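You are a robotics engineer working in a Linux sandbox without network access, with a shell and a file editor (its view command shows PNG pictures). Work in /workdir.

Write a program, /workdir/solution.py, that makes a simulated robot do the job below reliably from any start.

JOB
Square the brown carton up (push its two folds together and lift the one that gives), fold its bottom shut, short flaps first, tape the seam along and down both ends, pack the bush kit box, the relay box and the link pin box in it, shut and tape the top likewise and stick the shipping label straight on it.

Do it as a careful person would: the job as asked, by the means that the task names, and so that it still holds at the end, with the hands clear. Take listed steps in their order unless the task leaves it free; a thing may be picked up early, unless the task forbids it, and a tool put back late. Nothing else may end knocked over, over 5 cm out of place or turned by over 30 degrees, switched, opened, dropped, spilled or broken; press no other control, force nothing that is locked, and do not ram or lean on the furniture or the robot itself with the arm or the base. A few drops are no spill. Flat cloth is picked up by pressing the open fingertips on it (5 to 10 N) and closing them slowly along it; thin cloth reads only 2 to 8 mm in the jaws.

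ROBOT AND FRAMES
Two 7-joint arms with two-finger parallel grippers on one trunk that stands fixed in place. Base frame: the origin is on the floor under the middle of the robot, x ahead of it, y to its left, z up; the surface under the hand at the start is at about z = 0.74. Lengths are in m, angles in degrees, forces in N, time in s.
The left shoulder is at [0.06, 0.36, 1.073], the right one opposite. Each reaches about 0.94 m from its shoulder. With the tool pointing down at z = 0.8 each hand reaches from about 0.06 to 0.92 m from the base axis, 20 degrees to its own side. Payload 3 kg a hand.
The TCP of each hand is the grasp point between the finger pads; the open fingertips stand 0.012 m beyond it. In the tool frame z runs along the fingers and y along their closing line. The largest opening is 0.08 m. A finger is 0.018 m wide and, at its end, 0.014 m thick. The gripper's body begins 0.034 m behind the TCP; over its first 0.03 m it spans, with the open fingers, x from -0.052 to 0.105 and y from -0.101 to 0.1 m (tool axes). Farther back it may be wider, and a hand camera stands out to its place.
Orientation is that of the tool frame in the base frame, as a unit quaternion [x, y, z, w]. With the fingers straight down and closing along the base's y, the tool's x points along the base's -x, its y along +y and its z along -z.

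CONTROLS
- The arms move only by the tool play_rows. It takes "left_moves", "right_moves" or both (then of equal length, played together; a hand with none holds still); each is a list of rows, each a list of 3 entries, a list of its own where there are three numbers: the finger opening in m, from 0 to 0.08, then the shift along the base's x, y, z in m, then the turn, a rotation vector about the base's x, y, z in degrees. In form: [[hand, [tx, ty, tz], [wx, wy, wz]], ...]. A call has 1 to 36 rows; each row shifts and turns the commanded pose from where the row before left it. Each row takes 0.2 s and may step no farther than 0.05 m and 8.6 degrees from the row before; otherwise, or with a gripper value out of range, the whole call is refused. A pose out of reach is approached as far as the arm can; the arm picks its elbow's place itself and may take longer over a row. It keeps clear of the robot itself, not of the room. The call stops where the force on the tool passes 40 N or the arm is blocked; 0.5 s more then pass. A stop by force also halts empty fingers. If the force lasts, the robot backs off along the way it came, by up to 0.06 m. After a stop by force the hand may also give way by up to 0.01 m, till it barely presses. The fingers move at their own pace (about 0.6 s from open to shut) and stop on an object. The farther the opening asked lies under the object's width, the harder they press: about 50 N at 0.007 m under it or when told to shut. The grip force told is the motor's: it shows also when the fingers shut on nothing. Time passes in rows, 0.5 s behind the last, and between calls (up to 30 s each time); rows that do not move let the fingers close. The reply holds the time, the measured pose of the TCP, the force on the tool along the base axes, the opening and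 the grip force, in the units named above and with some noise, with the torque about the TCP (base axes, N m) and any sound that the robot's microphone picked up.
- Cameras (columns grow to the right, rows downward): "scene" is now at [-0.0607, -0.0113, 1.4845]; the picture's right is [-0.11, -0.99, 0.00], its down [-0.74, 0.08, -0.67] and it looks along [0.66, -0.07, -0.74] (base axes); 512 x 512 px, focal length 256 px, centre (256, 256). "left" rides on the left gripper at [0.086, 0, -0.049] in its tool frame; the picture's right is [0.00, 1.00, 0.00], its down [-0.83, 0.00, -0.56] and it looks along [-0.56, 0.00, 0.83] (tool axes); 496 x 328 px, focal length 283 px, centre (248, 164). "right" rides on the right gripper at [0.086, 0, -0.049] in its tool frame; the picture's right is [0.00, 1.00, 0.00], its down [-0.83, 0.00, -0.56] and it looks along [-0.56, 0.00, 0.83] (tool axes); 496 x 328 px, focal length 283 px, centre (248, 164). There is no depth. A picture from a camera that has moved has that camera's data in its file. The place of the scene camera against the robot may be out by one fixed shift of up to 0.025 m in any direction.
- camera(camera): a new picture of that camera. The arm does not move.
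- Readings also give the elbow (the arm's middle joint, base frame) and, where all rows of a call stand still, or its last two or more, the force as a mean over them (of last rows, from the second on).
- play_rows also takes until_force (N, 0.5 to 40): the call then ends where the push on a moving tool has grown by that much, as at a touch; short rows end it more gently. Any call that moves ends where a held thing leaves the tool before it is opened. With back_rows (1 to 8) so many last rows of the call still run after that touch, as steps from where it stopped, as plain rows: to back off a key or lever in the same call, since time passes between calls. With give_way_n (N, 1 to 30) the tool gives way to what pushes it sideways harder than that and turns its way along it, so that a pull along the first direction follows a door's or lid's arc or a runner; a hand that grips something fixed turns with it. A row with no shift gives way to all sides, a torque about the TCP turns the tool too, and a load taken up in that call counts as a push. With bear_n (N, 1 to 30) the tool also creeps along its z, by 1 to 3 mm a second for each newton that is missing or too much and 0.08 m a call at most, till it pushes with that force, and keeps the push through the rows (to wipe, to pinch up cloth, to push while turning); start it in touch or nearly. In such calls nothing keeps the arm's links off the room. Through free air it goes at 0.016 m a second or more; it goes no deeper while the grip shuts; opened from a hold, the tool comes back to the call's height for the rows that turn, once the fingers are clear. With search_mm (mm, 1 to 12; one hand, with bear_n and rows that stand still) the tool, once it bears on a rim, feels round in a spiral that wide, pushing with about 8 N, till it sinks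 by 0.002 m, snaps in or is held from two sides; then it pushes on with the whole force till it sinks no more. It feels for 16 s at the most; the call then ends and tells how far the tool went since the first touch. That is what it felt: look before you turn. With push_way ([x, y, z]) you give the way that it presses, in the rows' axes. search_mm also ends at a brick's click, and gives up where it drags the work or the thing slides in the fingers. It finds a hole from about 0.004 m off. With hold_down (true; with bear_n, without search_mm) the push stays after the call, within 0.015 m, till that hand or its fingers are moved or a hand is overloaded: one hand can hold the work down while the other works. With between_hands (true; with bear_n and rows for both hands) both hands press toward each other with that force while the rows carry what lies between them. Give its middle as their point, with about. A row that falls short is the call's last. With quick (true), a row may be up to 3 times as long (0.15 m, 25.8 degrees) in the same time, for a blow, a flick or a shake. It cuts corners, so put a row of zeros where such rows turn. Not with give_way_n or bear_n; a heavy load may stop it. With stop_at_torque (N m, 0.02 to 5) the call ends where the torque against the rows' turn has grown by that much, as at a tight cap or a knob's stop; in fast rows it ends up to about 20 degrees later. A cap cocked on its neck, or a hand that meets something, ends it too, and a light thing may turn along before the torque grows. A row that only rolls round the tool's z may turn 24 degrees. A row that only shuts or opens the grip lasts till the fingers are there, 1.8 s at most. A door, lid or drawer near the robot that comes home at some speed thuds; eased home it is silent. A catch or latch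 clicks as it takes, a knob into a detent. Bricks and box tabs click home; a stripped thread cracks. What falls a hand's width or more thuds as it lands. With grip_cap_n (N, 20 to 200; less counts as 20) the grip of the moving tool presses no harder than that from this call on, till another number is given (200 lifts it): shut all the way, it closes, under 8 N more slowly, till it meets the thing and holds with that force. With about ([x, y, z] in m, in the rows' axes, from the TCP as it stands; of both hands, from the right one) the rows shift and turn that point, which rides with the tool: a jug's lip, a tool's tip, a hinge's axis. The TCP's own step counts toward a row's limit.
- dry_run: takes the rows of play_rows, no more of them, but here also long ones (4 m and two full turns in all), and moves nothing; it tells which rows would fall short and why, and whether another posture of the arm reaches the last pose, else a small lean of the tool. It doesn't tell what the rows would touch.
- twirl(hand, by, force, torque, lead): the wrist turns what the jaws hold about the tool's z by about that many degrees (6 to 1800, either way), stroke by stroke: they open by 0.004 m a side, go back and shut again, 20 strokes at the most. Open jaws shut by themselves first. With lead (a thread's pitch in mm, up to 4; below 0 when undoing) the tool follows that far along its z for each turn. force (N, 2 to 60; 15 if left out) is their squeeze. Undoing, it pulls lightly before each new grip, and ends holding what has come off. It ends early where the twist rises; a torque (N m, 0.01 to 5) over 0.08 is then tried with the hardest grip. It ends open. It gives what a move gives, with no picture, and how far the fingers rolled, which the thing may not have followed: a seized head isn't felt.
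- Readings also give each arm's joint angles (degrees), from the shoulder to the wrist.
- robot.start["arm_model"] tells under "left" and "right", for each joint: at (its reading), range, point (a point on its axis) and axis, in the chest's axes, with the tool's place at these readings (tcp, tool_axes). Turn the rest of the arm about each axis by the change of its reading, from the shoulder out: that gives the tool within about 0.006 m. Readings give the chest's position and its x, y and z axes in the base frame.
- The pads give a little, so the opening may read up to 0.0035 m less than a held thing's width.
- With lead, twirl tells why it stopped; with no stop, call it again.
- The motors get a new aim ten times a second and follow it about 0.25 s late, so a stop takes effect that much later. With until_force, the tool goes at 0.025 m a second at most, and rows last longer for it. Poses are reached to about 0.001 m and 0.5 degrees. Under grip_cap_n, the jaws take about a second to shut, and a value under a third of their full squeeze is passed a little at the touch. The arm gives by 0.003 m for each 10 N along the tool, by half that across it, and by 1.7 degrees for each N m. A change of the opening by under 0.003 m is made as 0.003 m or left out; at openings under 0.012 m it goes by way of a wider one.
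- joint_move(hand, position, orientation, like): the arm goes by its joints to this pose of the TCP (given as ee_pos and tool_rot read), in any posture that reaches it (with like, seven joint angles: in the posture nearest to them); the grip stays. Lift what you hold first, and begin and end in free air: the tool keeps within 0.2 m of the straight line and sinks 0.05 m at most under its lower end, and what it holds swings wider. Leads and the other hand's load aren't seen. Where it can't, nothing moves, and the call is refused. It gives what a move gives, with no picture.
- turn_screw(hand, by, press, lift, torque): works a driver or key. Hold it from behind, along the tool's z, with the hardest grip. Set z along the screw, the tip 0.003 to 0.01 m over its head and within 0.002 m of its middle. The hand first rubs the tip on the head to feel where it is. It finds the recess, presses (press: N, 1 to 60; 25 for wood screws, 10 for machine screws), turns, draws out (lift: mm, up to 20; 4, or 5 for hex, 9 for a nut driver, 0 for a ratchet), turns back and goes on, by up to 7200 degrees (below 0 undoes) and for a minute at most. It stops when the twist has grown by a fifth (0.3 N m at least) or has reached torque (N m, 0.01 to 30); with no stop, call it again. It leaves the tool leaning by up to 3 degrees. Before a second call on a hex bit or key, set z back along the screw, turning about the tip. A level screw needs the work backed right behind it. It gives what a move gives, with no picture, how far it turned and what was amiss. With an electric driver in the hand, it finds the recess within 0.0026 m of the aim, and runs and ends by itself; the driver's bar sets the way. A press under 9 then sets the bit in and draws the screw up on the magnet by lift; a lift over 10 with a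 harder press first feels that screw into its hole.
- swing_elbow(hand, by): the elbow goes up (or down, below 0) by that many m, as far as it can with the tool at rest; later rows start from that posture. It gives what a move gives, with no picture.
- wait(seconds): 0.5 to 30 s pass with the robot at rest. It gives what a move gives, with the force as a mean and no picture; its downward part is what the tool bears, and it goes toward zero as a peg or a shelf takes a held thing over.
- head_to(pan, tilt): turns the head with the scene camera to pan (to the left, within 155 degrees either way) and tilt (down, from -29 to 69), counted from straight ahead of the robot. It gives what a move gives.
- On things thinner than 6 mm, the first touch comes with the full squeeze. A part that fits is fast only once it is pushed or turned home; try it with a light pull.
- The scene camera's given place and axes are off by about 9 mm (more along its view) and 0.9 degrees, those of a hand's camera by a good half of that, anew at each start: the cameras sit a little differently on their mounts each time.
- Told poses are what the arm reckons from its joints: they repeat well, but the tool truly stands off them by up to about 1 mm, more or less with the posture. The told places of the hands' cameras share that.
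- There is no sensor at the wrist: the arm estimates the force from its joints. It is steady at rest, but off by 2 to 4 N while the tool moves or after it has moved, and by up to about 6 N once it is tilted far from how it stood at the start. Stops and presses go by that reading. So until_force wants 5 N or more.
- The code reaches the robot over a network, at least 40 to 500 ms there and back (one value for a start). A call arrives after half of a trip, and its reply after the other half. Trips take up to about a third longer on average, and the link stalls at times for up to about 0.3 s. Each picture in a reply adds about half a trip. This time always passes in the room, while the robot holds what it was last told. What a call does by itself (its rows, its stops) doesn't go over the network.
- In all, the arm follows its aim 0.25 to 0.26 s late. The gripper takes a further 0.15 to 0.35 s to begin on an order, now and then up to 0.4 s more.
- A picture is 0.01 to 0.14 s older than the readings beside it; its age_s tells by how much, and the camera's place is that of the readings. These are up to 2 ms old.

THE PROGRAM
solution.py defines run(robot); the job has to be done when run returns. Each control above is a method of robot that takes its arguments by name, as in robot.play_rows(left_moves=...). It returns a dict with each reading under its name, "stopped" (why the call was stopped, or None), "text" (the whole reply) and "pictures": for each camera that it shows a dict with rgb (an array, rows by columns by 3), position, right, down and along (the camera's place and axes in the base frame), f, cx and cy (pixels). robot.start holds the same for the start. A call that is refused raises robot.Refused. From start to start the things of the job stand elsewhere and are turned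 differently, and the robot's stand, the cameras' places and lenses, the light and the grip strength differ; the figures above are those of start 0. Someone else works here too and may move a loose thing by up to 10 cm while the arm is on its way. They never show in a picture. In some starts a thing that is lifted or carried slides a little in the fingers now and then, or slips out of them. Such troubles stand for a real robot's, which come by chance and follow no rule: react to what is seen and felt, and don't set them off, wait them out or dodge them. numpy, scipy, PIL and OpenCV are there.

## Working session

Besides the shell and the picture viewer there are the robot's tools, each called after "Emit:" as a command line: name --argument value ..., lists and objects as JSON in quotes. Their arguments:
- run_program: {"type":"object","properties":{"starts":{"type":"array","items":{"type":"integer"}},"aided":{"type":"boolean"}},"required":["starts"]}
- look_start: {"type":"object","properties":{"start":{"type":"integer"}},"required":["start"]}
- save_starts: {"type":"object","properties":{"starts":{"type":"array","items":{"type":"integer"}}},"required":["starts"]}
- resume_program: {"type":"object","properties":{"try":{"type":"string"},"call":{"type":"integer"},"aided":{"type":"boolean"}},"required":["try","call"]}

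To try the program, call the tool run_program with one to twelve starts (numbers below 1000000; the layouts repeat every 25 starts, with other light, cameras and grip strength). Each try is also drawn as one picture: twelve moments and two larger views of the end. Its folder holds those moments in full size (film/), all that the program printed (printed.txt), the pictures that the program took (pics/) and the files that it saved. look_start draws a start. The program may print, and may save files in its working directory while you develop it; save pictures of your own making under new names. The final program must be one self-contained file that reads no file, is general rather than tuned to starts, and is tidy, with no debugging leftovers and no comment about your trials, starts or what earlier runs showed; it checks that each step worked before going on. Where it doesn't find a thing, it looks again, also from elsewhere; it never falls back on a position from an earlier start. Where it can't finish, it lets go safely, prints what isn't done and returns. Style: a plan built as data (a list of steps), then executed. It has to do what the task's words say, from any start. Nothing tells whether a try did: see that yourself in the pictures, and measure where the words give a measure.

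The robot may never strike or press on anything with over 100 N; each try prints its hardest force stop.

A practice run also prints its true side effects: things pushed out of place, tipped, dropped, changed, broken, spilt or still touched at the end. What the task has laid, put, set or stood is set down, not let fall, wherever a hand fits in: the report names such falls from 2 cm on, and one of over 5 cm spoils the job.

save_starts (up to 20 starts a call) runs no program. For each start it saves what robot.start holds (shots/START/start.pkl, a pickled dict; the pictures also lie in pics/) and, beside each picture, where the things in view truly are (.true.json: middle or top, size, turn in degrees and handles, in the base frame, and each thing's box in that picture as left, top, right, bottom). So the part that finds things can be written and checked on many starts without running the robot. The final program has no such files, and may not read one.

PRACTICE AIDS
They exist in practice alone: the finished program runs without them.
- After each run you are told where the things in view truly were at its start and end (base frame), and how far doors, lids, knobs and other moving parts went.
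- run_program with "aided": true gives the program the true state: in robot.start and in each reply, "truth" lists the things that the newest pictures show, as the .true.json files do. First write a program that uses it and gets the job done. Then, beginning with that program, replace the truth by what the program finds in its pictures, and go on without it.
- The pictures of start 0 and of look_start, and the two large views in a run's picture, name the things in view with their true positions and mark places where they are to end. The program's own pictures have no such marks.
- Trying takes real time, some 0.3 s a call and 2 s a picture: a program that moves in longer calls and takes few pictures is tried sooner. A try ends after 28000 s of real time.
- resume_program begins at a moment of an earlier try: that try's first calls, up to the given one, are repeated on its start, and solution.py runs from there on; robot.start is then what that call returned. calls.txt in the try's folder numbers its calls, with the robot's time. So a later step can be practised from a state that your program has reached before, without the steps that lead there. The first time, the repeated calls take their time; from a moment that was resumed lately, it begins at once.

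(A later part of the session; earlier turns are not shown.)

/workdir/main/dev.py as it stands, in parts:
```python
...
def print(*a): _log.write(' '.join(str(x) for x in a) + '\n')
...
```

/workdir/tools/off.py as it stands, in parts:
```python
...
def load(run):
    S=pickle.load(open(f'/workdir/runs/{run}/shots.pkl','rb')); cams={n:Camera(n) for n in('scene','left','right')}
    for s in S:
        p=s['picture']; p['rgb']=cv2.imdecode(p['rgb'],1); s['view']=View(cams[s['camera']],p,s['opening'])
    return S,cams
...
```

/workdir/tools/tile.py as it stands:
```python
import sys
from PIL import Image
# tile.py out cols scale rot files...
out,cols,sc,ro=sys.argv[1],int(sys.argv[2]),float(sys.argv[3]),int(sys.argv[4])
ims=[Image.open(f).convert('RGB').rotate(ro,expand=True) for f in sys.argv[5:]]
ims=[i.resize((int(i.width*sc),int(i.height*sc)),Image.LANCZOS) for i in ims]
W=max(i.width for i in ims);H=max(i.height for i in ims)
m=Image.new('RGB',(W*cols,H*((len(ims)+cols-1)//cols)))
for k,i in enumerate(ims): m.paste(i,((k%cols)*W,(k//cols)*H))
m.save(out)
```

```bash
cd /workdir; cat main/b_vision.py
```

```text
# ---------------------------------------------------------------------------------------------
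# The things of the job, as convex parts whose outline can be matched with a picture
# ---------------------------------------------------------------------------------------------

# Shares of red, green and blue, with the light balanced so that the table is grey.
GREY = np.full(3, 1 / 3)
COLOURS = {"grey": GREY, "brown": vec(0.41, 0.335, 0.255), "orange": vec(0.5, 0.32, 0.18),
           "red": vec(0.58, 0.22, 0.2), "yellow": vec(0.47, 0.39, 0.14),
           "green": vec(0.26, 0.42, 0.32), "blue": vec(0.23, 0.3, 0.47)}

CARD = 0.0035
HALF_LENGTH, HALF_WIDTH = 0.11375, 0.0785
FLAP = 0.075
FEEDER_HEIGHT = 0.075
HALF_LABEL = (0.057, 0.038)

# Each box's size along the hand's heading, between the jaws and upward.
BOX_SIZES = {"relay box": (0.044, 0.05, 0.036), "bush kit box": (0.09, 0.052, 0.036),
             "link pin box": (0.085, 0.036, 0.03)}

# Where a rigid thing is: the middle of its foot, its heading and how far its nose dips.
Place = namedtuple("Place", "x y yaw z dip", defaults=(TABLE, 0.0))

# The squared-up carton: its middle, the heading of its seam, the height of the long flaps'
# hinges, its shear, and how far each upper flap is folded in from upright.
Carton = namedtuple("Carton", "x y yaw z skew left right short", defaults=(0.0, 0.0, 0.0, 0.0))

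# parts(place) lists convex parts; the thing looks the same after a turn by `period`. A camera
# aims `height` over its foot from `distance`. Its blocks are (x, y, half x, half y, height).
Thing = namedtuple("Thing", "colour parts period foot height distance blocks")


def middle(place, height=0.0):
    return vec(place.x, place.y, place.z + height)


def orientation(place):
    return turn(UP, place.yaw) @ turn(LEFT, place.dip)


def rigid(*parts):
    return lambda place: [middle(place) + part @ orientation(place).T for part in parts]


def flat_panels():
    """The upper faces of the flat carton's four walls and of their flaps."""
    panels = []
    for first, last, reach in (((-0.185, 0.0033), (0.035, 0.0033), 0.1268),
                               ((0.035, 0.0033), (0.185, 0.0085), 0.1252),
                               ((-0.035, 0.0098), (0.185, 0.0098), 0.1268),
                               ((-0.185, 0.0046), (-0.035, 0.0098), 0.1252)):
        for more, half in ((0.0015, 0.0505), (-0.0025, reach)):
            panels.append(np.array([(x + end * more, y, z) for y in (-half, half)
                                    for end, (x, z) in ((-1, first), (1, last))]))
    return panels


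def box_thing(colour, size):
    x, y, height = size[0] / 2, size[1] / 2, size[2]
    return Thing(colour, rigid(block((-x, x), (-y, y), (0.002, height - 0.0013))), 180, TABLE,
                 0.02, 0.24, [(0, 0, x, y, height)])


def carton_parts(carton):
    along = way(carton.yaw)
    across = way(carton.yaw + 90 - carton.skew)
    hinges = [middle(carton) + along * HALF_LENGTH * a + across * HALF_WIDTH * b
              for a in (-1, 1) for b in (-1, 1)]
    parts = [np.array(hinges + [corner - UP * (carton.z - TABLE) for corner in hinges])]
    for outward, reach, span, drop, angle in (
            (across, HALF_WIDTH, along * (HALF_LENGTH - CARD), 0.0, carton.left),
            (-across, HALF_WIDTH, along * (HALF_LENGTH - CARD), 0.0, carton.right),
            (along, HALF_LENGTH, across * (HALF_WIDTH - CARD), CARD, carton.short),
            (-along, HALF_LENGTH, across * (HALF_WIDTH - CARD), CARD, carton.short)):
        hinge = middle(carton, -drop) + outward * (reach - CARD / 2)
        length = (UP * cos(angle) - outward * sin(angle)) * FLAP
        face = (UP * sin(angle) + outward * cos(angle)) * CARD / 2
        parts.append(hinge + block((-1, 1), (0, 1), (-1, 1)) @ np.array([span, length, face]))
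    return parts


GUN_HANDLE = block((-0.1503, -0.0229), (-0.027, -0.006), (0.015, 0.0416))
GUN_HUB = np.array([vec(0.0363, 0.0099, 0.0533) + way(k) * 0.036 for k in range(0, 360, 15)])
GUN_GRIP = vec(-0.06, -0.0165, 0.032)
GUN_ROLLER = vec(0.141, -0.048, 0.029)

THINGS = {
    "flat carton": Thing("brown", rigid(*flat_panels()), 180, TABLE, 0.01, 0.5,
                         [(0, 0, 0.188, 0.127, 0.013)]),
    "carton": Thing("brown", carton_parts, 180, None, -0.04, 0.46, []),
    "tape gun": Thing("red", rigid(GUN_HANDLE, GUN_HUB), 360, TABLE, 0.045, 0.32,
                      [(-0.087, -0.0165, 0.066, 0.012, 0.044), (0.036, 0.008, 0.055, 0.055, 0.058),
                       (0.11, -0.035, 0.044, 0.028, 0.058)]),
    "label": Thing("white", rigid(block((-0.057, 0.057), (-0.038, 0.038), (0,))), 180,
                   TABLE + FEEDER_HEIGHT, 0.0, 0.24,
                   [(0.027, 0, 0.06, 0.059, FEEDER_HEIGHT), (0, 0, *HALF_LABEL, FEEDER_HEIGHT)]),
    "relay box": box_thing("yellow", BOX_SIZES["relay box"]),
    "bush kit box": box_thing("blue", BOX_SIZES["bush kit box"]),
    "link pin box": box_thing("green", BOX_SIZES["link pin box"]),
}


# ---------------------------------------------------------------------------------------------
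# Vision
# ---------------------------------------------------------------------------------------------

class Camera:
    """What is learnt about one camera: how it really sits, and how it sees the table's grey."""

    def __init__(self, name):
        self.name = name
        self.mount = np.zeros(6)
        self.doubt = np.repeat((0.018, 0.014) if name == "scene" else (0.005, 0.008), 3)
        self.table = None


class View:
    """One picture, with the geometry that ties it to the base frame."""

    def __init__(self, camera, picture, opening=None):
        self.camera = camera
        self.position = np.array(picture["position"], float)
        self.axes = np.column_stack([picture[key] for key in ("right", "down", "along")])
        self.focal = picture["f"]
        self.centre = vec(picture["cx"], picture["cy"]) - 0.5
        rgb = cv2.GaussianBlur(np.asarray(picture["rgb"], np.float32), (0, 0), 0.7)
        self.size = rgb.shape[:2]
        self.free = np.ones(self.size, bool) if opening is None else ~self.fingers(opening)
        if camera.table is None:
            camera.table = self.table_colour(rgb)
        self.rgb = rgb / camera.table
        self.chroma = (self.rgb + 0.04) / (self.rgb.sum(2, keepdims=True) + 0.12)

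    def fingers(self, opening):
        """The pixels that the camera's own hand may cover."""
        lean = turn(LEFT, -CAMERA_LEAN) @ axes(LEFT, UP)
        covered = np.zeros(self.size, np.uint8)
        for side in (-1, 1):
            finger = np.vstack([
                block((-0.014, 0.014), (opening / 2 - 0.005, opening / 2 + 0.02), (0.017,)),
                block((-0.017, 0.017), (opening / 2 - 0.005, opening / 2 + 0.04), (-0.034,))])
            local = (finger * vec(1, side, 1) - CAMERA_AT) @ lean
            pixels = self.centre + self.focal * local[:, :2] / local[:, 2:]
            cv2.fillConvexPoly(covered, cv2.convexHull(pixels.round().astype(np.int32)), 1)
        return cv2.dilate(covered, np.ones((15, 15), np.uint8)) > 0

    def table_colour(self, rgb):
        spots = block(np.arange(0.6, 0.93, 0.01), np.arange(-0.5, 0.5, 0.01), (TABLE,))
        samples = self.sample(rgb, spots)[self.shows(self.project(spots))]
        total = samples.sum(1)
        plain = samples[(np.ptp(samples, axis=1) < 0.11 * total) & (total > 150) & (total < 560)]
        require(len(plain) > 50, f"the {self.camera.name} camera does not show the table")
        return np.median(plain, axis=0)

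    def project(self, points, mount=None):
        mount = self.camera.mount if mount is None else mount
        local = (points - self.position) @ self.axes - mount[:3]
        local = local + np.cross(local, mount[3:])
        return self.centre + self.focal * local[:, :2] / np.maximum(local[:, 2:], 0.02)

    def ground(self, pixel, height):
        """The point at this height that a pixel shows."""
        mount = self.camera.mount
        local = np.r_[(pixel - self.centre) / self.focal, 1]
        ray = self.axes @ (local - np.cross(local, mount[3:]))
        origin = self.position + self.axes @ mount[:3]
        return origin + ray * (height - origin[2]) / min(ray[2], -0.05)

    def shows(self, pixels, border=3):
        """Which pixels lie in the picture and clear of the fingers."""
        columns, rows = pixels.round().astype(int).T
        inside = ((columns >= border) & (columns < self.size[1] - border)
                  & (rows >= border) & (rows < self.size[0] - border))
        return inside & self.free[rows * inside, columns * inside]

    def sample(self, image, points):
        columns, rows = self.project(points).round().astype(int).T
        return image[np.clip(rows, 0, self.size[0] - 1), np.clip(columns, 0, self.size[1] - 1)]

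    def mask(self, *colours):
        """The pixels that are closer to one of these colours than to any other."""
        if colours == ("white",):
            return (self.rgb.min(2) > 1.35) & self.free
        distances = [np.linalg.norm(self.chroma - value, axis=2) for value in COLOURS.values()]
        wanted = [list(COLOURS).index(colour) for colour in colours]
        return np.isin(np.argmin(distances, axis=0), wanted) & self.free

    def likeness(self, colour):
        """A picture that is about 1 on this colour and 0 round it, and the same times brightness."""
        if colour == "white":
            return np.float32(np.dstack([self.rgb[..., 2] / 1.6] * 2))
        if colour == "red":
            hue = np.clip((self.chroma[..., 0] - self.chroma[..., 1]) / 0.33, 0, 1.2)
        else:
            line = COLOURS[colour] - GREY
            along = (self.chroma - GREY) @ line / (line @ line)
            aside = np.linalg.norm(self.chroma - GREY - along[..., None] * line, axis=2)
            penalty = np.maximum(aside / np.linalg.norm(line) - 0.45, 0)
            hue = np.clip(np.clip(along, 0, 1.2) - 2 * penalty, 0, None)
        return np.float32(np.dstack([hue, hue * self.rgb.mean(2)]))

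    def cover(self, parts):
        """The pixels that the parts would cover."""
        covered = np.zeros(self.size, np.uint8)
        for part in parts:
            corners = np.clip(self.project(part) * 16, -1e5, 1e5).round().astype(np.int32)
            cv2.fillConvexPoly(covered, cv2.convexHull(corners), 1, shift=4)
        return covered > 0

    def outline(self, parts):
        """Visible points of the parts' joint outline: weights on their corners, and normals."""
        pixels = self.project(np.vstack(parts))
        weights, normals, first = [], [], 0
        for part in parts:
            own = pixels[first:first + len(part)]
            hull = first + cv2.convexHull(np.float32(own), returnPoints=False)[:, 0]
            for a, b in zip(hull, np.roll(hull, -1)):
                edge = pixels[b] - pixels[a]
                length = np.linalg.norm(edge)
                count = int(min(length / 3 + 0.5, 120))
                for share in (np.arange(count) + 0.5) / max(count, 1):
                    weights.append(np.zeros(len(pixels)))
                    weights[-1][[a, b]] = 1 - share, share
                    normals.append(vec(edge[1], -edge[0]) / length)
            first += len(part)
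        weights, normals = np.reshape(weights, (-1, len(pixels))), np.reshape(normals, (-1, 2))
        points = weights @ pixels
        keep = self.shows(points, 5)
        columns, rows = ((points + 2.5 * normals) * keep[:, None]).round().astype(int).T
        keep &= ~self.cover(parts)[rows, columns]
        return weights[keep], normals[keep]


def edge_offsets(likeness, points, normals, reach):
    """How far out along each normal the colour ends, and whether it clearly does."""
    steps = np.arange(-reach - 2, reach + 2.01, 0.5)
    lines = points[:, None] + normals[:, None] * steps[:, None]
    beside = normals[:, None, ::-1] * (1, -1)
    samples = sum(cv2.remap(likeness, np.float32(lines + beside * shift), None, cv2.INTER_LINEAR,
                            borderMode=cv2.BORDER_REPLICATE) for shift in (-1, 0, 1)) / 3
    hue, amount = samples[..., 0], samples[..., 1]
    drop = hue[:, :-8] - hue[:, 8:]
    slope = np.maximum(amount[:, 3:-5] - amount[:, 5:-3], 0)
    steps = steps[4:-4]
    best = np.argmax(drop * np.exp(-0.5 * (steps / reach) ** 2), axis=1)
    near = slope ** 2 * (abs(steps - steps[best, None]) <= 2)
    return near @ steps / (near.sum(1) + 1e-9), drop[np.arange(len(best)), best] > 0.25


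def fit(views, thing, guess, doubt, calibrate=False, reaches=(18, 12, 8, 5, 4, 3, 3)):
    """Move the thing's model until its outline lies on the colour edges in all the views.

    `doubt` gives the spread of each free entry of the guess. With `calibrate` the cameras'
    mounts are fitted too. Gives the result and the share of the outline that was matched.
    """
    cameras = list(dict.fromkeys(view.camera for view in views)) if calibrate else []
    spread = np.concatenate([list(doubt.values())] + [camera.doubt for camera in cameras])
    prior = np.concatenate([[getattr(guess, key) for key in doubt], np.zeros(6 * len(cameras))])
    values = np.concatenate([prior[:len(doubt)]] + [camera.mount for camera in cameras])
    likenesses = [view.likeness(thing.colour) for view in views]

    def unpack(values):
        mounts = dict(zip(cameras, values[len(doubt):].reshape(-1, 6)))
        return guess._replace(**dict(zip(doubt, values))), mounts

    def corners(values):
        place, mounts = unpack(values)
        points = np.vstack(thing.parts(place))
        return [view.project(points, mounts.get(view.camera)) for view in views]

    share = 0.0
    for reach in reaches:
        parts, now = thing.parts(unpack(values)[0]), corners(values)
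        nudged = [corners(values + 0.01 * nudge) for nudge in np.diag(spread)]
        slopes, misses, total = [], [], 0
        for index, view in enumerate(views):
            weights, normals = view.outline(parts)
            if len(weights):
                offsets, clear = edge_offsets(likenesses[index], weights @ now[index], normals,
                                              reach)
                moves = [(weights @ (moved[index] - now[index]) * normals).sum(1) * 100
                         for moved in nudged]
                slopes.append(np.transpose(moves)[clear])
                misses.append(offsets[clear])
                total += len(weights)
        if total < 20:
            return guess, 0.0
        slopes, misses, change = np.vstack(slopes), np.concatenate(misses), np.zeros(len(values))
        for scale in (reach, reach / 2, reach / 4):
            trust = 0.2 / (1 + ((misses - slopes @ change) / scale) ** 2)
            change = np.linalg.solve(slopes.T * trust @ slopes + np.eye(len(values)),
                                     slopes.T * trust @ misses + (prior - values) / spread)
        values = values + change * spread
        share = np.sum(abs(misses - slopes @ change) < 1.5) / total
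        for camera, mount in unpack(values)[1].items():
            camera.mount = mount
    return unpack(values)[0], share


def centroid(mask):
    moments = cv2.moments(np.uint8(mask), True)
    return vec(moments["m10"], moments["m01"]) / max(moments["m00"], 1)


def blobs(mask, join):
    """The patches of a mask, largest first; pieces less than `join` pixels apart count as one."""
    mask = np.uint8(cv2.blur(np.float32(mask), (3, 3)) > 0.4)
    size = 2 * int(join / 2) + 1
    labels = cv2.connectedComponents(cv2.dilate(mask, np.ones((size, size), np.uint8)))[1] * mask
    areas = np.bincount(labels.ravel())[1:]
    return [labels == index + 1 for index in np.argsort(-areas)[:20] if areas[index] >= 15]


def filled(blob):
    """A patch with its print and other gaps filled in."""
    hull = cv2.convexHull(cv2.findNonZero(np.uint8(blob)))
    return cv2.fillConvexPoly(np.zeros(blob.shape, np.uint8), hull, 1) > 0


def sketch(view, name, guess, allowed):
    """Roughly where the thing is, from the patch of its colour that its shape covers best.

    Only places that `allowed(x, y)` accepts count. Gives None where no patch fits.
    """
    thing = THINGS[name]
    height = guess.z + thing.height
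    scale = view.focal / np.linalg.norm(view.ground(view.centre, height) - view.position)
    colours = ("brown", "orange") if name == "carton" else (thing.colour,)
    best, best_overlap = None, 0.5
    for blob in blobs(view.mask(*colours), scale * (0.06 if name == "tape gun" else 0.008)):
        blob = blob if name == "tape gun" else filled(blob) & view.free
        spot = view.ground(centroid(blob), height)
        if not allowed(*spot[:2]):
            continue
        place = guess._replace(x=spot[0], y=spot[1])
        for yaw in np.arange(0, thing.period, 10.0):
            place = place._replace(yaw=yaw)
            for _ in range(2):
                cover = view.cover(thing.parts(place)) & view.free
                shift = (spot - view.ground(centroid(cover), height)) * cover.any()
                place = place._replace(x=place.x + shift[0], y=place.y + shift[1])
            cover = view.cover(thing.parts(place)) & view.free
            overlap = np.sum(cover & blob) / np.sum(cover | blob)
            if overlap > best_overlap:
                best, best_overlap = place, overlap
            if overlap < 0.15 and thing.period == 180:
                break
    return best


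def table_edges(view):
    """The table's near edge (x) and its left and right edges (y), from the head camera."""
    xs, ys = np.arange(0.4, 1.1, 0.005), np.arange(-0.9, 0.9, 0.005)
    spots = block(xs, ys, (TABLE,))
    shade = view.sample(view.rgb.mean(2), spots).reshape(len(ys), len(xs))
    tint = view.sample(np.linalg.norm(view.chroma - GREY, axis=2), spots).reshape(shade.shape)
    step = np.median((shade[:, 4:] - shade[:, :-4])[abs(ys) < 0.5], axis=0)
    near = xs[2 + np.argmax(step * (xs[2:-2] < 0.66))]
    unlike = np.maximum(abs(np.log(shade + 0.01)) / 0.35, tint / 0.03) > 1
    off_table = unlike[:, (xs > near + 0.02) & (xs < near + 0.5)].mean(1)
    edges = []
    for side in (1, -1):
        outward, flags = ys[::side] * side, off_table[::side]
        jump = [flags[i:i + 8].mean() - flags[i - 12:i].mean() if 0.45 < y < 0.85 else -1
                for i, y in enumerate(outward)]
        edges.append(side * outward[np.argmax(jump)])
    return near, edges[0], edges[1]


def board_foot(view):
    """Where the leaflet's board meets the table: how far ahead, and from which y to which."""
    xs, ys = np.arange(0.82, 1.25, 0.005), np.arange(-0.5, 0.55, 0.005)
    white = view.sample(view.rgb.min(2), block(xs, ys, (TABLE,))).reshape(len(ys), len(xs)) > 1.4
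    patches = [patch for patch in blobs(white, 3) if patch.any(1).sum() > 45]
    if not patches:
        return xs[-1], ys[0], ys[-1]
    first = np.argmax(patches[0].sum(0) > 2)
    span = ys[patches[0][:, first:first + 36].any(1)]
    return xs[first], span.min(), span.max()
```

View /workdir/runs/050_start0/leaf.png

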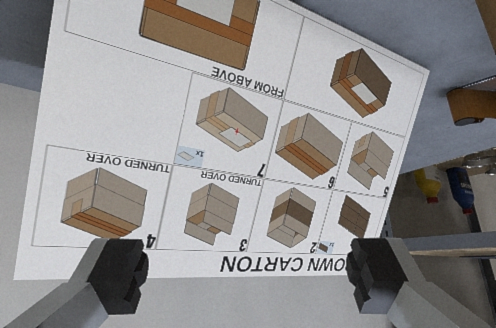

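```bash
cd /workdir; ls src; ls runs | tr '\n' ' '; W=170 tools/L 70
```

```text
ex1.py
ex10.py
ex11.py
ex12.py
ex13.py
ex14.py
ex15.py
ex16.py
ex17.py
ex18.py
ex19.py
ex2.py
ex20.py
ex21.py
ex22.py
ex23.py
ex24.py
ex25.py
ex26.py
ex27.py
ex28.py
ex29.py
ex3.py
ex30.py
ex31.py
ex32.py
ex33.py
ex34.py
ex35.py
ex36.py
ex4.py
ex5.py
ex6.py
ex7.py
ex8.py
ex9.py
g1.py
kin.py
lib0.py
003_start0 004_start0 005_start0 006_start0 007_start0 008_start0 009_start0 010_start0 011_start0 012_start0 013_start0 014_start0 015_start0 016_start0 017_start0 018_start0 019_start0 020_start0 021_start0 022_start0 023_start0 024_start0 025_start0 026_start0 027_start0 028_start0 029_start0 030_start0 031_start0 032_start0 033_start0 034_start0 035_start0 036_start0 037_start0 038_start0 039_start0 040_start0 041_start0 042_start0 043_start0 044_start0 045_start0 046_start0 047_start0 048_start0 049_start0 050_start0 051_start0 052_start0 053_start0 054_start0 054_start2 055_start12 055_start19 055_start3 055_start8 056_start0 056_start4 057_start4 058_start4 059_start4 060_start4 /workdir/runs/060_start4/
[6] fold the short bottom flaps #130 t285 real 0
   #136 l[0,8,-1] r[0,-5,3] [0.662,0.062,0.911] -91 b:0,0,20,20 t:0,-,0,0 w84
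   #138 l[0,3,8] r[2,0,12] [0.662,0.062,0.911] -91 b:-2,-2,45,44 t:0,-,0,0 w84
   #140 l[3,-2,9] r[-2,5,11] [0.661,0.057,0.911] -91 b:-1,-1,85,86 t:0,-,0,0 w87
   #142 l[-2,0,7] r[-1,4,8] [0.66,0.056,0.911] -91 b:6,-1,92,91 t:0,-,0,0 w87
   #144 l[1,0,5] r[-3,2,12] [0.66,0.057,0.911] -90 b:23,-1,91,90 t:-1,-,0,0 w87
   #146 l[-2,0,7] r[0,2,14] [0.661,0.056,0.911] -90 b:40,-1,90,88 t:-1,-,0,0 w87
   #148 l[0,-3,7] r[-3,3,12] [0.661,0.056,0.911] -91 b:56,-1,89,88 t:-1,-,0,0 w87
   #150 l[-1,-2,7] r[-3,2,11] [0.661,0.056,0.911] -91 b:67,-1,89,87 t:-1,-,0,0 w87
   #152 l[2,-2,4] r[0,2,12] [0.664,0.056,0.911] -91 b:43,-1,90,89 t:-4,-,0,0 w87
   #154 l[-1,0,5] r[0,1,9] [0.666,0.056,0.911] -91 b:33,-1,92,90 t:-6,-,0,0 w87
   #156 l[1,1,-2] r[-1,1,2] [0.666,0.057,0.911] -90 b:31,-1,88,80 t:-1,-,0,0 w87
   #158 l[1,0,-2] r[0,2,2] [0.666,0.057,0.911] -90 b:31,-1,88,80 t:-1,-,0,0 w87
   fit carton [0.6648,0.0547] 89.8 z0.917 [3,34,0,97] q0.66 | true [0.666,0.057,0.911] -90 b:31,-1,88,80 t:-1,1,0,0 w87
[7] turn the carton for taping #165 t334 real 44
   fit carton [0.6607,0.0388] 26.0 z0.917 [3,42,1,113] q0.67 | true [0.663,0.039,0.911] -155 b:30,0,88,80 t:0,1,0,0 w87
[8] fold the long bottom flaps #180 t360 real 63
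   #186 l[-2,5,0] r[0,-3,2] [0.664,0.039,0.911] -154 b:32,0,88,80 t:0,0,0,0 w87
   #188 l[-9,16,5] r[5,-12,2] [0.669,0.032,0.913] -154 b:37,-1,88,82 t:0,4,0,0 w87
   #190 l[-7,15,22] r[6,-11,2] [0.666,0.035,0.911] -154 b:60,0,88,86 t:2,3,0,0 w87
   #192 l[2,3,4] r[0,2,3] [0.666,0.033,0.911] -154 b:62,1,89,86 t:0,3,0,0 w87
   #194 l[-1,6,2] r[2,-6,1] [0.665,0.036,0.911] -154 b:64,25,88,87 t:2,1,0,0 w88
   #196 l[-1,6,2] r[1,-5,5] [0.658,0.05,0.912] -154 b:70,35,89,87 t:10,1,0,0 w88
   #198 l[2,0,5] r[0,4,10] [0.658,0.05,0.91] -154 b:74,59,89,88 t:12,2,0,0 w88
   #200 l[1,1,6] r[-1,0,9] [0.66,0.045,0.911] -154 b:88,85,89,89 t:9,4,0,0 w88
   #202 l[1,1,0] r[-2,-1,2] [0.658,0.044,0.911] -154 b:44,42,86,86 t:1,1,0,0 w89
   fit carton [0.6584,0.0423] 26.7 z0.917 [3,52,44,81] q0.73 | true [0.658,0.044,0.911] -154 b:44,42,86,86 t:1,1,0,0 w89
[9] tape the bottom #209 t398 real 105
   fit tape gun [0.782,0.401] -5.8 q0.99 err -1.3 0.2 0.2
   #218 l[1,1,-5] [0.658,0.044,0.911] -154 b:44,42,86,86 t:1,1,0,0 w89
   #224 r[0,1,6] [0.658,0.044,0.911] -154 b:50,49,87,86 t:1,1,0,0 w89
   #226 r[-1,0,9] [0.658,0.044,0.911] -154 b:67,67,88,88 t:1,1,0,0 w89
   #228 r[0,-1,7] [0.658,0.044,0.911] -154 b:81,81,89,89 t:1,1,0,0 w89
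   #230 r[1,0,9] [0.658,0.044,0.911] -154 b:88,88,89,89 t:1,1,0,0 w89
   #232 r[-1,0,7] [0.657,0.044,0.911] -154 b:89,88,89,89 t:1,1,0,0 w89
   #234 r[-1,0,8] [0.657,0.044,0.911] -155 b:89,89,89,89 t:1,1,0,0 w89
   #236 r[0,0,8] [0.654,0.042,0.911] -155 b:90,89,89,89 t:0,1,0,0 w89
   #238 r[-3,0,7] [0.654,0.042,0.911] -155 b:90,90,89,89 t:0,1,0,0 w89
   #240 r[0,1,8] [0.657,0.044,0.911] -155 b:90,89,89,89 t:1,0,0,0 w89
   #244 l[-1,1,-6] [0.657,0.044,0.911] -155 b:90,90,89,89 t:0,0,0,0 w89
   #246 l[-3,-1,-5] [0.657,0.044,0.911] -155 b:90,89,89,89 t:0,0,0,0 w89
   #248 l[-2,0,-6] [0.657,0.044,0.911] -155 b:90,89,89,89 t:0,0,0,0 w89
   #250 l[-3,0,-2] [0.657,0.044,0.911] -155 b:90,89,89,89 t:0,0,0,0 w89
   #252 l[1,1,-6] [0.657,0.044,0.911] -155 b:90,89,89,89 t:0,0,0,0 w89
   #254 l[0,1,-6] [0.657,0.044,0.911] -155 b:90,89,89,89 t:0,0,0,0 w89
   #256 l[0,1,-5] [0.657,0.044,0.911] -155 b:90,89,89,89 t:0,0,0,0 w89
   #258 l[1,1,-2] [0.657,0.044,0.911] -155 b:90,89,89,89 t:0,0,0,0 w89
   #260 l[-1,2,-1] [0.657,0.044,0.911] -155 b:90,90,89,89 t:0,0,0,0 w89
   #262 r[-1,1,1] [0.657,0.044,0.911] -155 b:89,89,89,89 t:0,1,0,0 w89
   #264 heard rip, rip, rip
   #265 l[-1,0,1] [0.657,0.044,0.911] -155 b:90,90,89,89 t:0,1,0,0 w89
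   #266 heard rip, rip, rip
   #267 l[0,1,1] [0.657,0.044,0.911] -155 b:90,90,89,89 t:0,1,0,0 w89
   #268 heard rip, rip, rip
   #269 l[-1,1,-1] [0.657,0.044,0.911] -155 b:90,90,89,89 t:0,1,0,0 w89
   #272 r[-5,-2,15] [0.657,0.044,0.911] -155 b:90,90,89,89 t:1,0,0,0 w89
   #274 l[0,1,-3] [0.657,0.044,0.911] -155 b:90,90,89,89 t:1,0,0,0 w89
   #276 l[1,2,-4] [0.657,0.044,0.911] -155 b:90,90,89,89 t:1,0,0,0 w89
   #278 l[2,3,2] [0.657,0.044,0.911] -155 b:90,90,89,89 t:1,0,0,0 w89
   #280 l[4,3,-3] [0.657,0.044,0.911] -155 b:90,90,89,89 t:1,0,0,0 w89
   #282 l[4,3,-4] [0.657,0.044,0.911] -155 b:90,90,89,89 t:1,0,0,0 w89
   #284 l[10,7,-1] [0.657,0.044,0.911] -154 b:90,90,89,89 t:0,0,0,0 w89
   #286 l[17,10,10] [0.656,0.044,0.911] -154 b:90,90,89,89 t:0,0,0,0 w89
   TROUBLE #286 the tape is not cut @ tape:1372,require:19
end #286 t514 real 287
```

```bash
cd /workdir; python tools/tile.py view/a.png 3 1 0 runs/003_start0/gun0.png runs/003_start0/gun1.png runs/003_start0/gun2.png; grep -l "snap" runs/*/printed.txt runs/*/log.txt 2>/dev/null; ls runs/060_start4 runs/060_start4/film; cat shots/4/pics/000_scene.true.json | python -c "
import json,sys
d=json.load(sys.stdin); d=d['things'] if isinstance(d,dict) else d
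for t in d:
    if 'tape' in t['name']: print(t)"
```

```text
runs/037_start0/log.txt
runs/039_start0/log.txt
runs/060_start4:
calls.txt
film
film.png
log.txt
pics
printed.txt
shots.pkl
solution.py
state6.pkl
state7.pkl
state8.pkl
state9.pkl

runs/060_start4/film:
00_285s.png
01_308s.png
02_322s.png
03_378s.png
04_410s.png
05_438s.png
06_447s.png
07_464s.png
08_485s.png
09_501s.png
10_508s.png
11_515s.png
```

View /workdir/view/a.png

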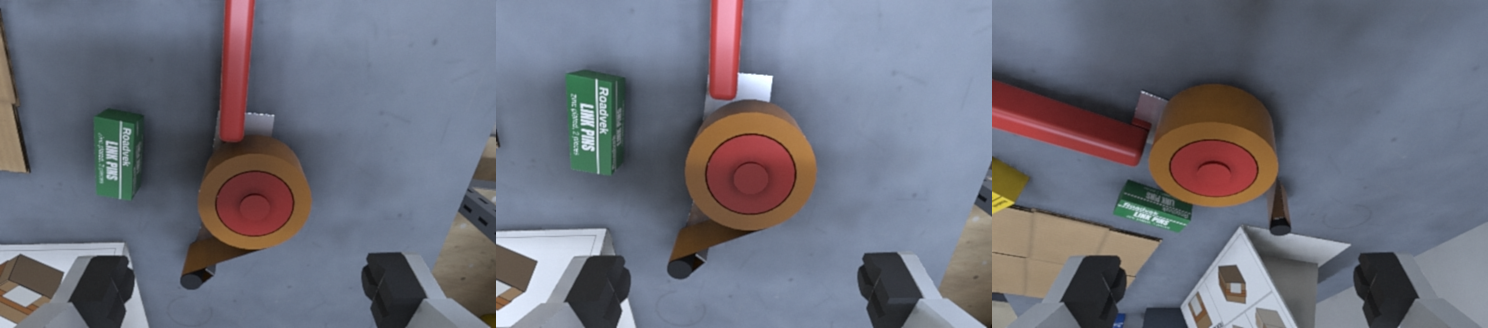

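```bash
cd /workdir; for r in 037 039; do echo == $r; cut -c1-190 runs/${r}_start0/log.txt | tail -42; done; tail -45 runs/039_start0/solution.py | cut -c1-220
```

```text
== 037
(55, 28, -0.002, 0.04) l F[-1, 0, -5] r F[-3, 1, 4]
    C backB=89.5; C frontB=89.5; C inside@[0.699, 0.064, 0.911],-155.0,None; red tape gun@[0.819, 0.394, 1.069],-4.0,0
(76, 30, -0.002, 0.06) l F[-1, 0, -5] r F[-2, 0, 5]
    C backB=89.8; C frontB=90.0; C inside@[0.696, 0.063, 0.911],-156.0,None; red tape gun@[0.819, 0.394, 1.069],-4.0,0
(76, 45, -0.003, 0.06) l F[-1, -1, -5] r F[-3, 2, 5]
    C backB=90.0; C frontB=90.0; C inside@[0.696, 0.063, 0.911],-156.0,None; red tape gun@[0.819, 0.393, 1.069],-4.0,0
(72, 45, -0.003, 0.054) l F[-1, -1, -5] r F[-2, 1, 6]
    C backB=90.0; C frontB=90.0; C inside@[0.699, 0.065, 0.911],-155.0,None; red tape gun@[0.818, 0.394, 1.069],-4.0,0
held l F[-1, -1, -5] e[-1, 0, 0] q[1, 27, -4, 80, 2, 73, -7]; r F[-2, 1, 6] e[0, 0, 3] q[-10, 79, 71, 64, -30, 52, -66];
a l F[-1, 2, -6] e[0, 1, 0] q[10, -37, 10, 162, 121, 59, 38]; r F[-2, 1, 6] e[0, 1, 3] q[-10, 79, 71, 64, -30, 51, -65];
pre s-0.150 h-0.055 psi-15 Fl d1.2 z-6.1 Tn0.10; Fr d-1.2 z6.4 [13, 0, 22, 143, 143, 58, 7]
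pre s-0.135 h-0.055 psi-15 Fl d-1.7 z-6.6 Tn0.07; Fr d-1.5 z5.6 [12, 1, 20, 142, 141, 58, 8]
    C backB=90.0; C frontB=90.0; red tape gun@[0.501, -0.024, 0.985],28.0,89
in s-0.120 h-0.055 psi-15 Fl d-5.7 z-6.1 Tn0.85; Fr d-0.2 z5.4 [12, 2, 20, 140, 139, 58, 10]
    C backB=90.0; C frontB=90.0; red tape gun@[0.511, -0.02, 0.985],29.0,89
SOUND ['heard: rip, rip']
up s-0.120 h-0.004 psi-15 Fl d-4.4 z-8.5 Tn0.86; Fr d0.3 z5.6 [12, -4, 20, 140, 137, 54, 17]
c30 s-0.122 h0.006 psi-15 Fl d-1.0 z-7.3 Tn0.09; Fr d0.3 z5.4 [12, -6, 20, 139, 137, 53, 17]
c60 s-0.118 h0.010 psi-15 Fl d-1.1 z-7.4 Tn0.12; Fr d-0.2 z5.6 [12, -6, 20, 139, 136, 53, 17]
SOUND ['heard: rip']
c90 s-0.113 h0.011 psi-15 Fl d-5.3 z-3.7 Tn0.80; Fr d0.3 z5.4 [12, -6, 20, 138, 136, 53, 18]
t1 s-0.090 h0.010 psi-15 Fl d-12.7 z7.7 Tn1.58; Fr d3.1 z4.3 [11, -4, 19, 136, 133, 54, 21]
t2 s-0.085 h0.010 psi-15 Fl d-13.4 z12.0 Tn1.61; Fr d3.2 z4.0 [11, -3, 18, 136, 132, 54, 21]
    C backB=90.0; C frontB=90.3; red tape gun@[0.533, -0.011, 1.059],33.0,89
    C backB=89.8; C frontB=89.8; red tape gun@[0.547, -0.003, 1.05],29.0,89
t3 s-0.030 h0.010 psi0 Fl d-0.8 z-6.4 Tn-0.06; Fr d-1.1 z-1.8 [6, 7, 14, 122, 120, 56, 41]
t4 s0.030 h0.010 psi15 Fl d-2.3 z-6.7 Tn0.12; Fr d-0.7 z-2.1 [2, 21, 10, 104, 110, 58, 64]
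t5 s0.080 h0.010 psi35 Fl d-1.9 z-5.2 Tn0.19; Fr d-0.9 z-2.4 [0, 40, 8, 78, 100, 61, 94]
    C backB=89.6; C frontB=89.6; C inside@[0.877, 0.159, 0.911],-163.0,None; red tape gun@[0.811, 0.119, 1.072],-157.0,89
hold l F[-2, 2, -6] e[3, 1, 2] q[0, 40, 8, 78, 100, 61, 94]; r F[-1, 2, -1] e[1, 0, -1] q[-27, 77, 74, 84, -32, 54, -71];
t6 s0.113 h0.010 psi48 Fl d-0.5 z-5.9 Tn-0.04; Fr d-0.8 z-1.6 [0, 58, 6, 52, 95, 62, 116]
    C backB=89.6; C frontB=89.6; C inside@[0.909, 0.173, 0.911],-164.0,None; red tape gun@[0.869, 0.147, 1.058],-156.0,89
c30 s0.118 h0.009 psi48 Fl d-0.2 z-5.8 Tn-0.01; Fr d-0.9 z-1.5 [0, 60, 6, 49, 94, 63, 118]
c60 s0.121 h0.005 psi48 Fl d-2.0 z-2.6 Tn0.63; Fr d-0.8 z-1.6 [0, 61, 6, 47, 94, 63, 119]
c90 s0.122 h0.000 psi48 Fl d-2.7 z0.4 Tn1.11; Fr d-0.7 z-1.6 [0, 62, 6, 46, 94, 63, 120]
SOUND ['heard: snap']
w15 s0.120 h-0.015 psi48 Fl d-0.3 z-3.1 Tn0.53; Fr d-1.2 z-2.3 [0, 62, 6, 47, 95, 63, 117]
    C backB=89.5; C frontB=89.5; C inside@[0.926, 0.179, 0.911],-162.0,None; red tape gun@[0.875, 0.149, 1.034],-156.0,90
w30 s0.120 h-0.030 psi48 Fl d-0.5 z-2.6 Tn0.29; Fr d-1.0 z-2.6 [0, 64, 6, 47, 95, 63, 116]
    C backB=89.5; C frontB=89.5; C inside@[0.936, 0.185, 0.911],-160.0,None; red tape gun@[0.875, 0.149, 1.02],-156.0,90
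w50 s0.120 h-0.050 psi48 Fl d-0.5 z-4.7 Tn-0.16; Fr d-0.7 z-2.6 [0, 66, 7, 46, 95, 63, 114]
    C backB=89.5; C frontB=89.5; C inside@[0.951, 0.198, 0.911],-155.0,None; red tape gun@[0.876, 0.149, 0.998],-156.0,90
== 039
w s0.121 h-0.058 psi48 Fl d2.7 z-5.6 Tn-0.78; Fr d-5.7 z13.4 [0, 67, 7, 44, 94, 63, 114]
p44 s0.121 h-0.058 psi44 Fl d3.1 z-8.7 Tn-0.79; Fr d-5.2 z13.2 [-1, 62, 8, 52, 96, 63, 107]
SOUND ['heard: snap']
p41 s0.121 h-0.058 psi41 Fl d4.1 z-7.5 Tn-0.67; Fr d-6.4 z14.0 [-1, 59, 8, 57, 96, 62, 102]
p38 s0.122 h-0.058 psi38 Fl d5.9 z-7.0 Tn-0.89; Fr d-6.3 z14.1 [-2, 56, 9, 61, 97, 62, 97]
p35 s0.123 h-0.058 psi35 Fl d7.1 z-3.8 Tn-0.62; Fr d-6.1 z13.7 [-2, 54, 9, 64, 98, 61, 93]
p32 s0.124 h-0.058 psi32 Fl d7.4 z-4.8 Tn-0.78; Fr d-5.7 z13.6 [-2, 52, 10, 67, 98, 61, 89]
p29 s0.125 h-0.058 psi29 Fl d9.6 z-1.7 Tn-0.84; Fr d-5.7 z13.4 [-2, 49, 10, 70, 99, 61, 85]
p26 s0.127 h-0.058 psi26 Fl d10.9 z-0.4 Tn-0.96; Fr d-6.1 z13.7 [-2, 47, 10, 73, 100, 61, 80]
o s0.140 h-0.058 psi26 Fl d-0.3 z-7.4 Tn-0.13; Fr d-5.6 z13.5 [-2, 50, 10, 69, 98, 61, 84]
    C backB=90.1; C frontB=90.0; C inside@[0.699, 0.065, 0.911],-155.0,None; red tape gun@[0.845, 0.134, 1.008],-156.0,90
o2 s0.160 h-0.050 psi26 Fl d-0.6 z-6.8 Tn-0.21; Fr d-5.4 z13.3 [-2, 54, 9, 61, 96, 62, 88]
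    C backB=90.1; C frontB=90.0; C inside@[0.699, 0.065, 0.911],-155.0,None; red tape gun@[0.863, 0.142, 1.016],-156.0,90
o3 s0.160 h0.030 psi26 Fl d-0.5 z-7.7 Tn-0.25; Fr d-5.3 z13.4 [0, 49, 6, 60, 95, 61, 96]
    C backB=90.1; C frontB=90.0; C inside@[0.699, 0.065, 0.911],-155.0,None; red tape gun@[0.863, 0.142, 1.096],-156.0,90
    def fk(s,q):
        R=np.eye(3); t=np.zeros(3); P=[];X=[]
        for i in range(7):
            P.append(R@s.pt[i]+t); X.append(R@s.ax[i]); d=q[i]-s.q0[i]
            Q=np.eye(3)+np.sin(d)*s.K[i]+(1-np.cos(d))*s.K2[i]
            t=t+R@(s.pt[i]-Q@s.pt[i]); R=R@Q
        return R@s.tcp+t,R@s.R0,np.array(P),np.array(X)
    def ik(s,p,R,q,iters=60,centre=0.1):
        q=q.copy(); mid=s.lim.mean(1); half=(s.lim[:,1]-s.lim[:,0])/2
        for it in range(iters):
            a,B,P,X=s.fk(q); e=np.r_[p-a,0.3*Rot.from_matrix(R@B.T).as_rotvec()]
            J=np.vstack([np.cross(X,a-P).T,0.3*X.T]); Ji=J.T@np.linalg.inv(J@J.T+1e-4*np.eye(6))
            x=(q-mid)/half; g=-centre*x**5*3 if it<iters-8 else 0*x
            dq=Ji@e+(np.eye(7)-Ji@J)@g; dq*=min(1,0.3/max(1e-9,abs(dq).max()))
            q=np.clip(q+dq,s.lim[:,0],s.lim[:,1])
            if abs(dq).max()<1e-4: break
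        return q,np.linalg.norm(e)
    def margin(s,q): return np.degrees(np.minimum(q-s.lim[:,0],s.lim[:,1]-q).min())
def Q(R): return Rot.from_matrix(R).as_quat().tolist()
def jmove(b,h,p,R,like=None):
    kw={} if like is None else {'like':[float(x) for x in like]}
    rep=b.note(b.r.joint_move(hand=h,position=A(p).tolist(),orientation=Q(R),**kw)); b.cmd[h]=(A(p),R)
    if rep['stopped']: print('JSTOP',rep['stopped']); b.cmd[h]=b.pose(h)
    return rep
def gunframe(d,psi):
    c,s=np.cos(np.radians(psi)),np.sin(np.radians(psi))
    gx=-Z*c-d*s; gy=-(d*c-Z*s); return np.column_stack([gx,gy,np.cross(gx,gy)])
def tool(heading,tilt,cam=1):
    h=dirv(heading); t=np.radians(tilt); z=h*np.sin(t)-Z*np.cos(t); x=cam*(h*np.cos(t)+Z*np.sin(t))
    return np.column_stack([x,np.cross(z,x),z])
GP=A(-0.06,-0.0185,0.003); RO=A(0.141,-0.05,0)
def gp(roller,d,psi):
    G=gunframe(d,psi); return roller+G@(GP-RO),G@DOWN
def extra(b): return [l for l in b.last['text'].split('\n') if not l.startswith(('left_','right_','chest','head','clock'))]
def run(robot):
    b=Bot(robot)
    C=A(0.699,0.067,0.9185); d=dirv(25); n=dirv(115); KB=('back bottom','front bottom','tape','inside')
    def to(tag,s,h,psi,look=False,**kw):
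        b.go('left',gp(C+d*s+Z*h,d,psi),**{'step':0.005,'turn':2,**kw})
        print(tag,'s%.3f h%.3f psi%d'%(s,h,psi),'Fl d%.1f z%.1f Tn%.2f; Fr d%.1f z%.1f'%(b.force('left')@d,b.force('left')[2],A(b.last['left_ft_torque'])@n,b.force('right')@d,b.force('right')[2]),np.round(b.last['left_jo
        if look: b.tr(name=tag,keys=KB)
    b.cmd['left']=gp(C+d*0.121-Z*0.05,d,48); b.grip['right']=0.06
    to('w',0.121,-0.058,48)
    for psi in (44,41,38,35,32,29,26): to('p%d'%psi,0.121+max(0,40-psi)*0.0004,-0.058,psi)
    to('o',0.14,-0.058,26,True); to('o2',0.16,-0.05,26,True); to('o3',0.16,0.03,26,True)
```

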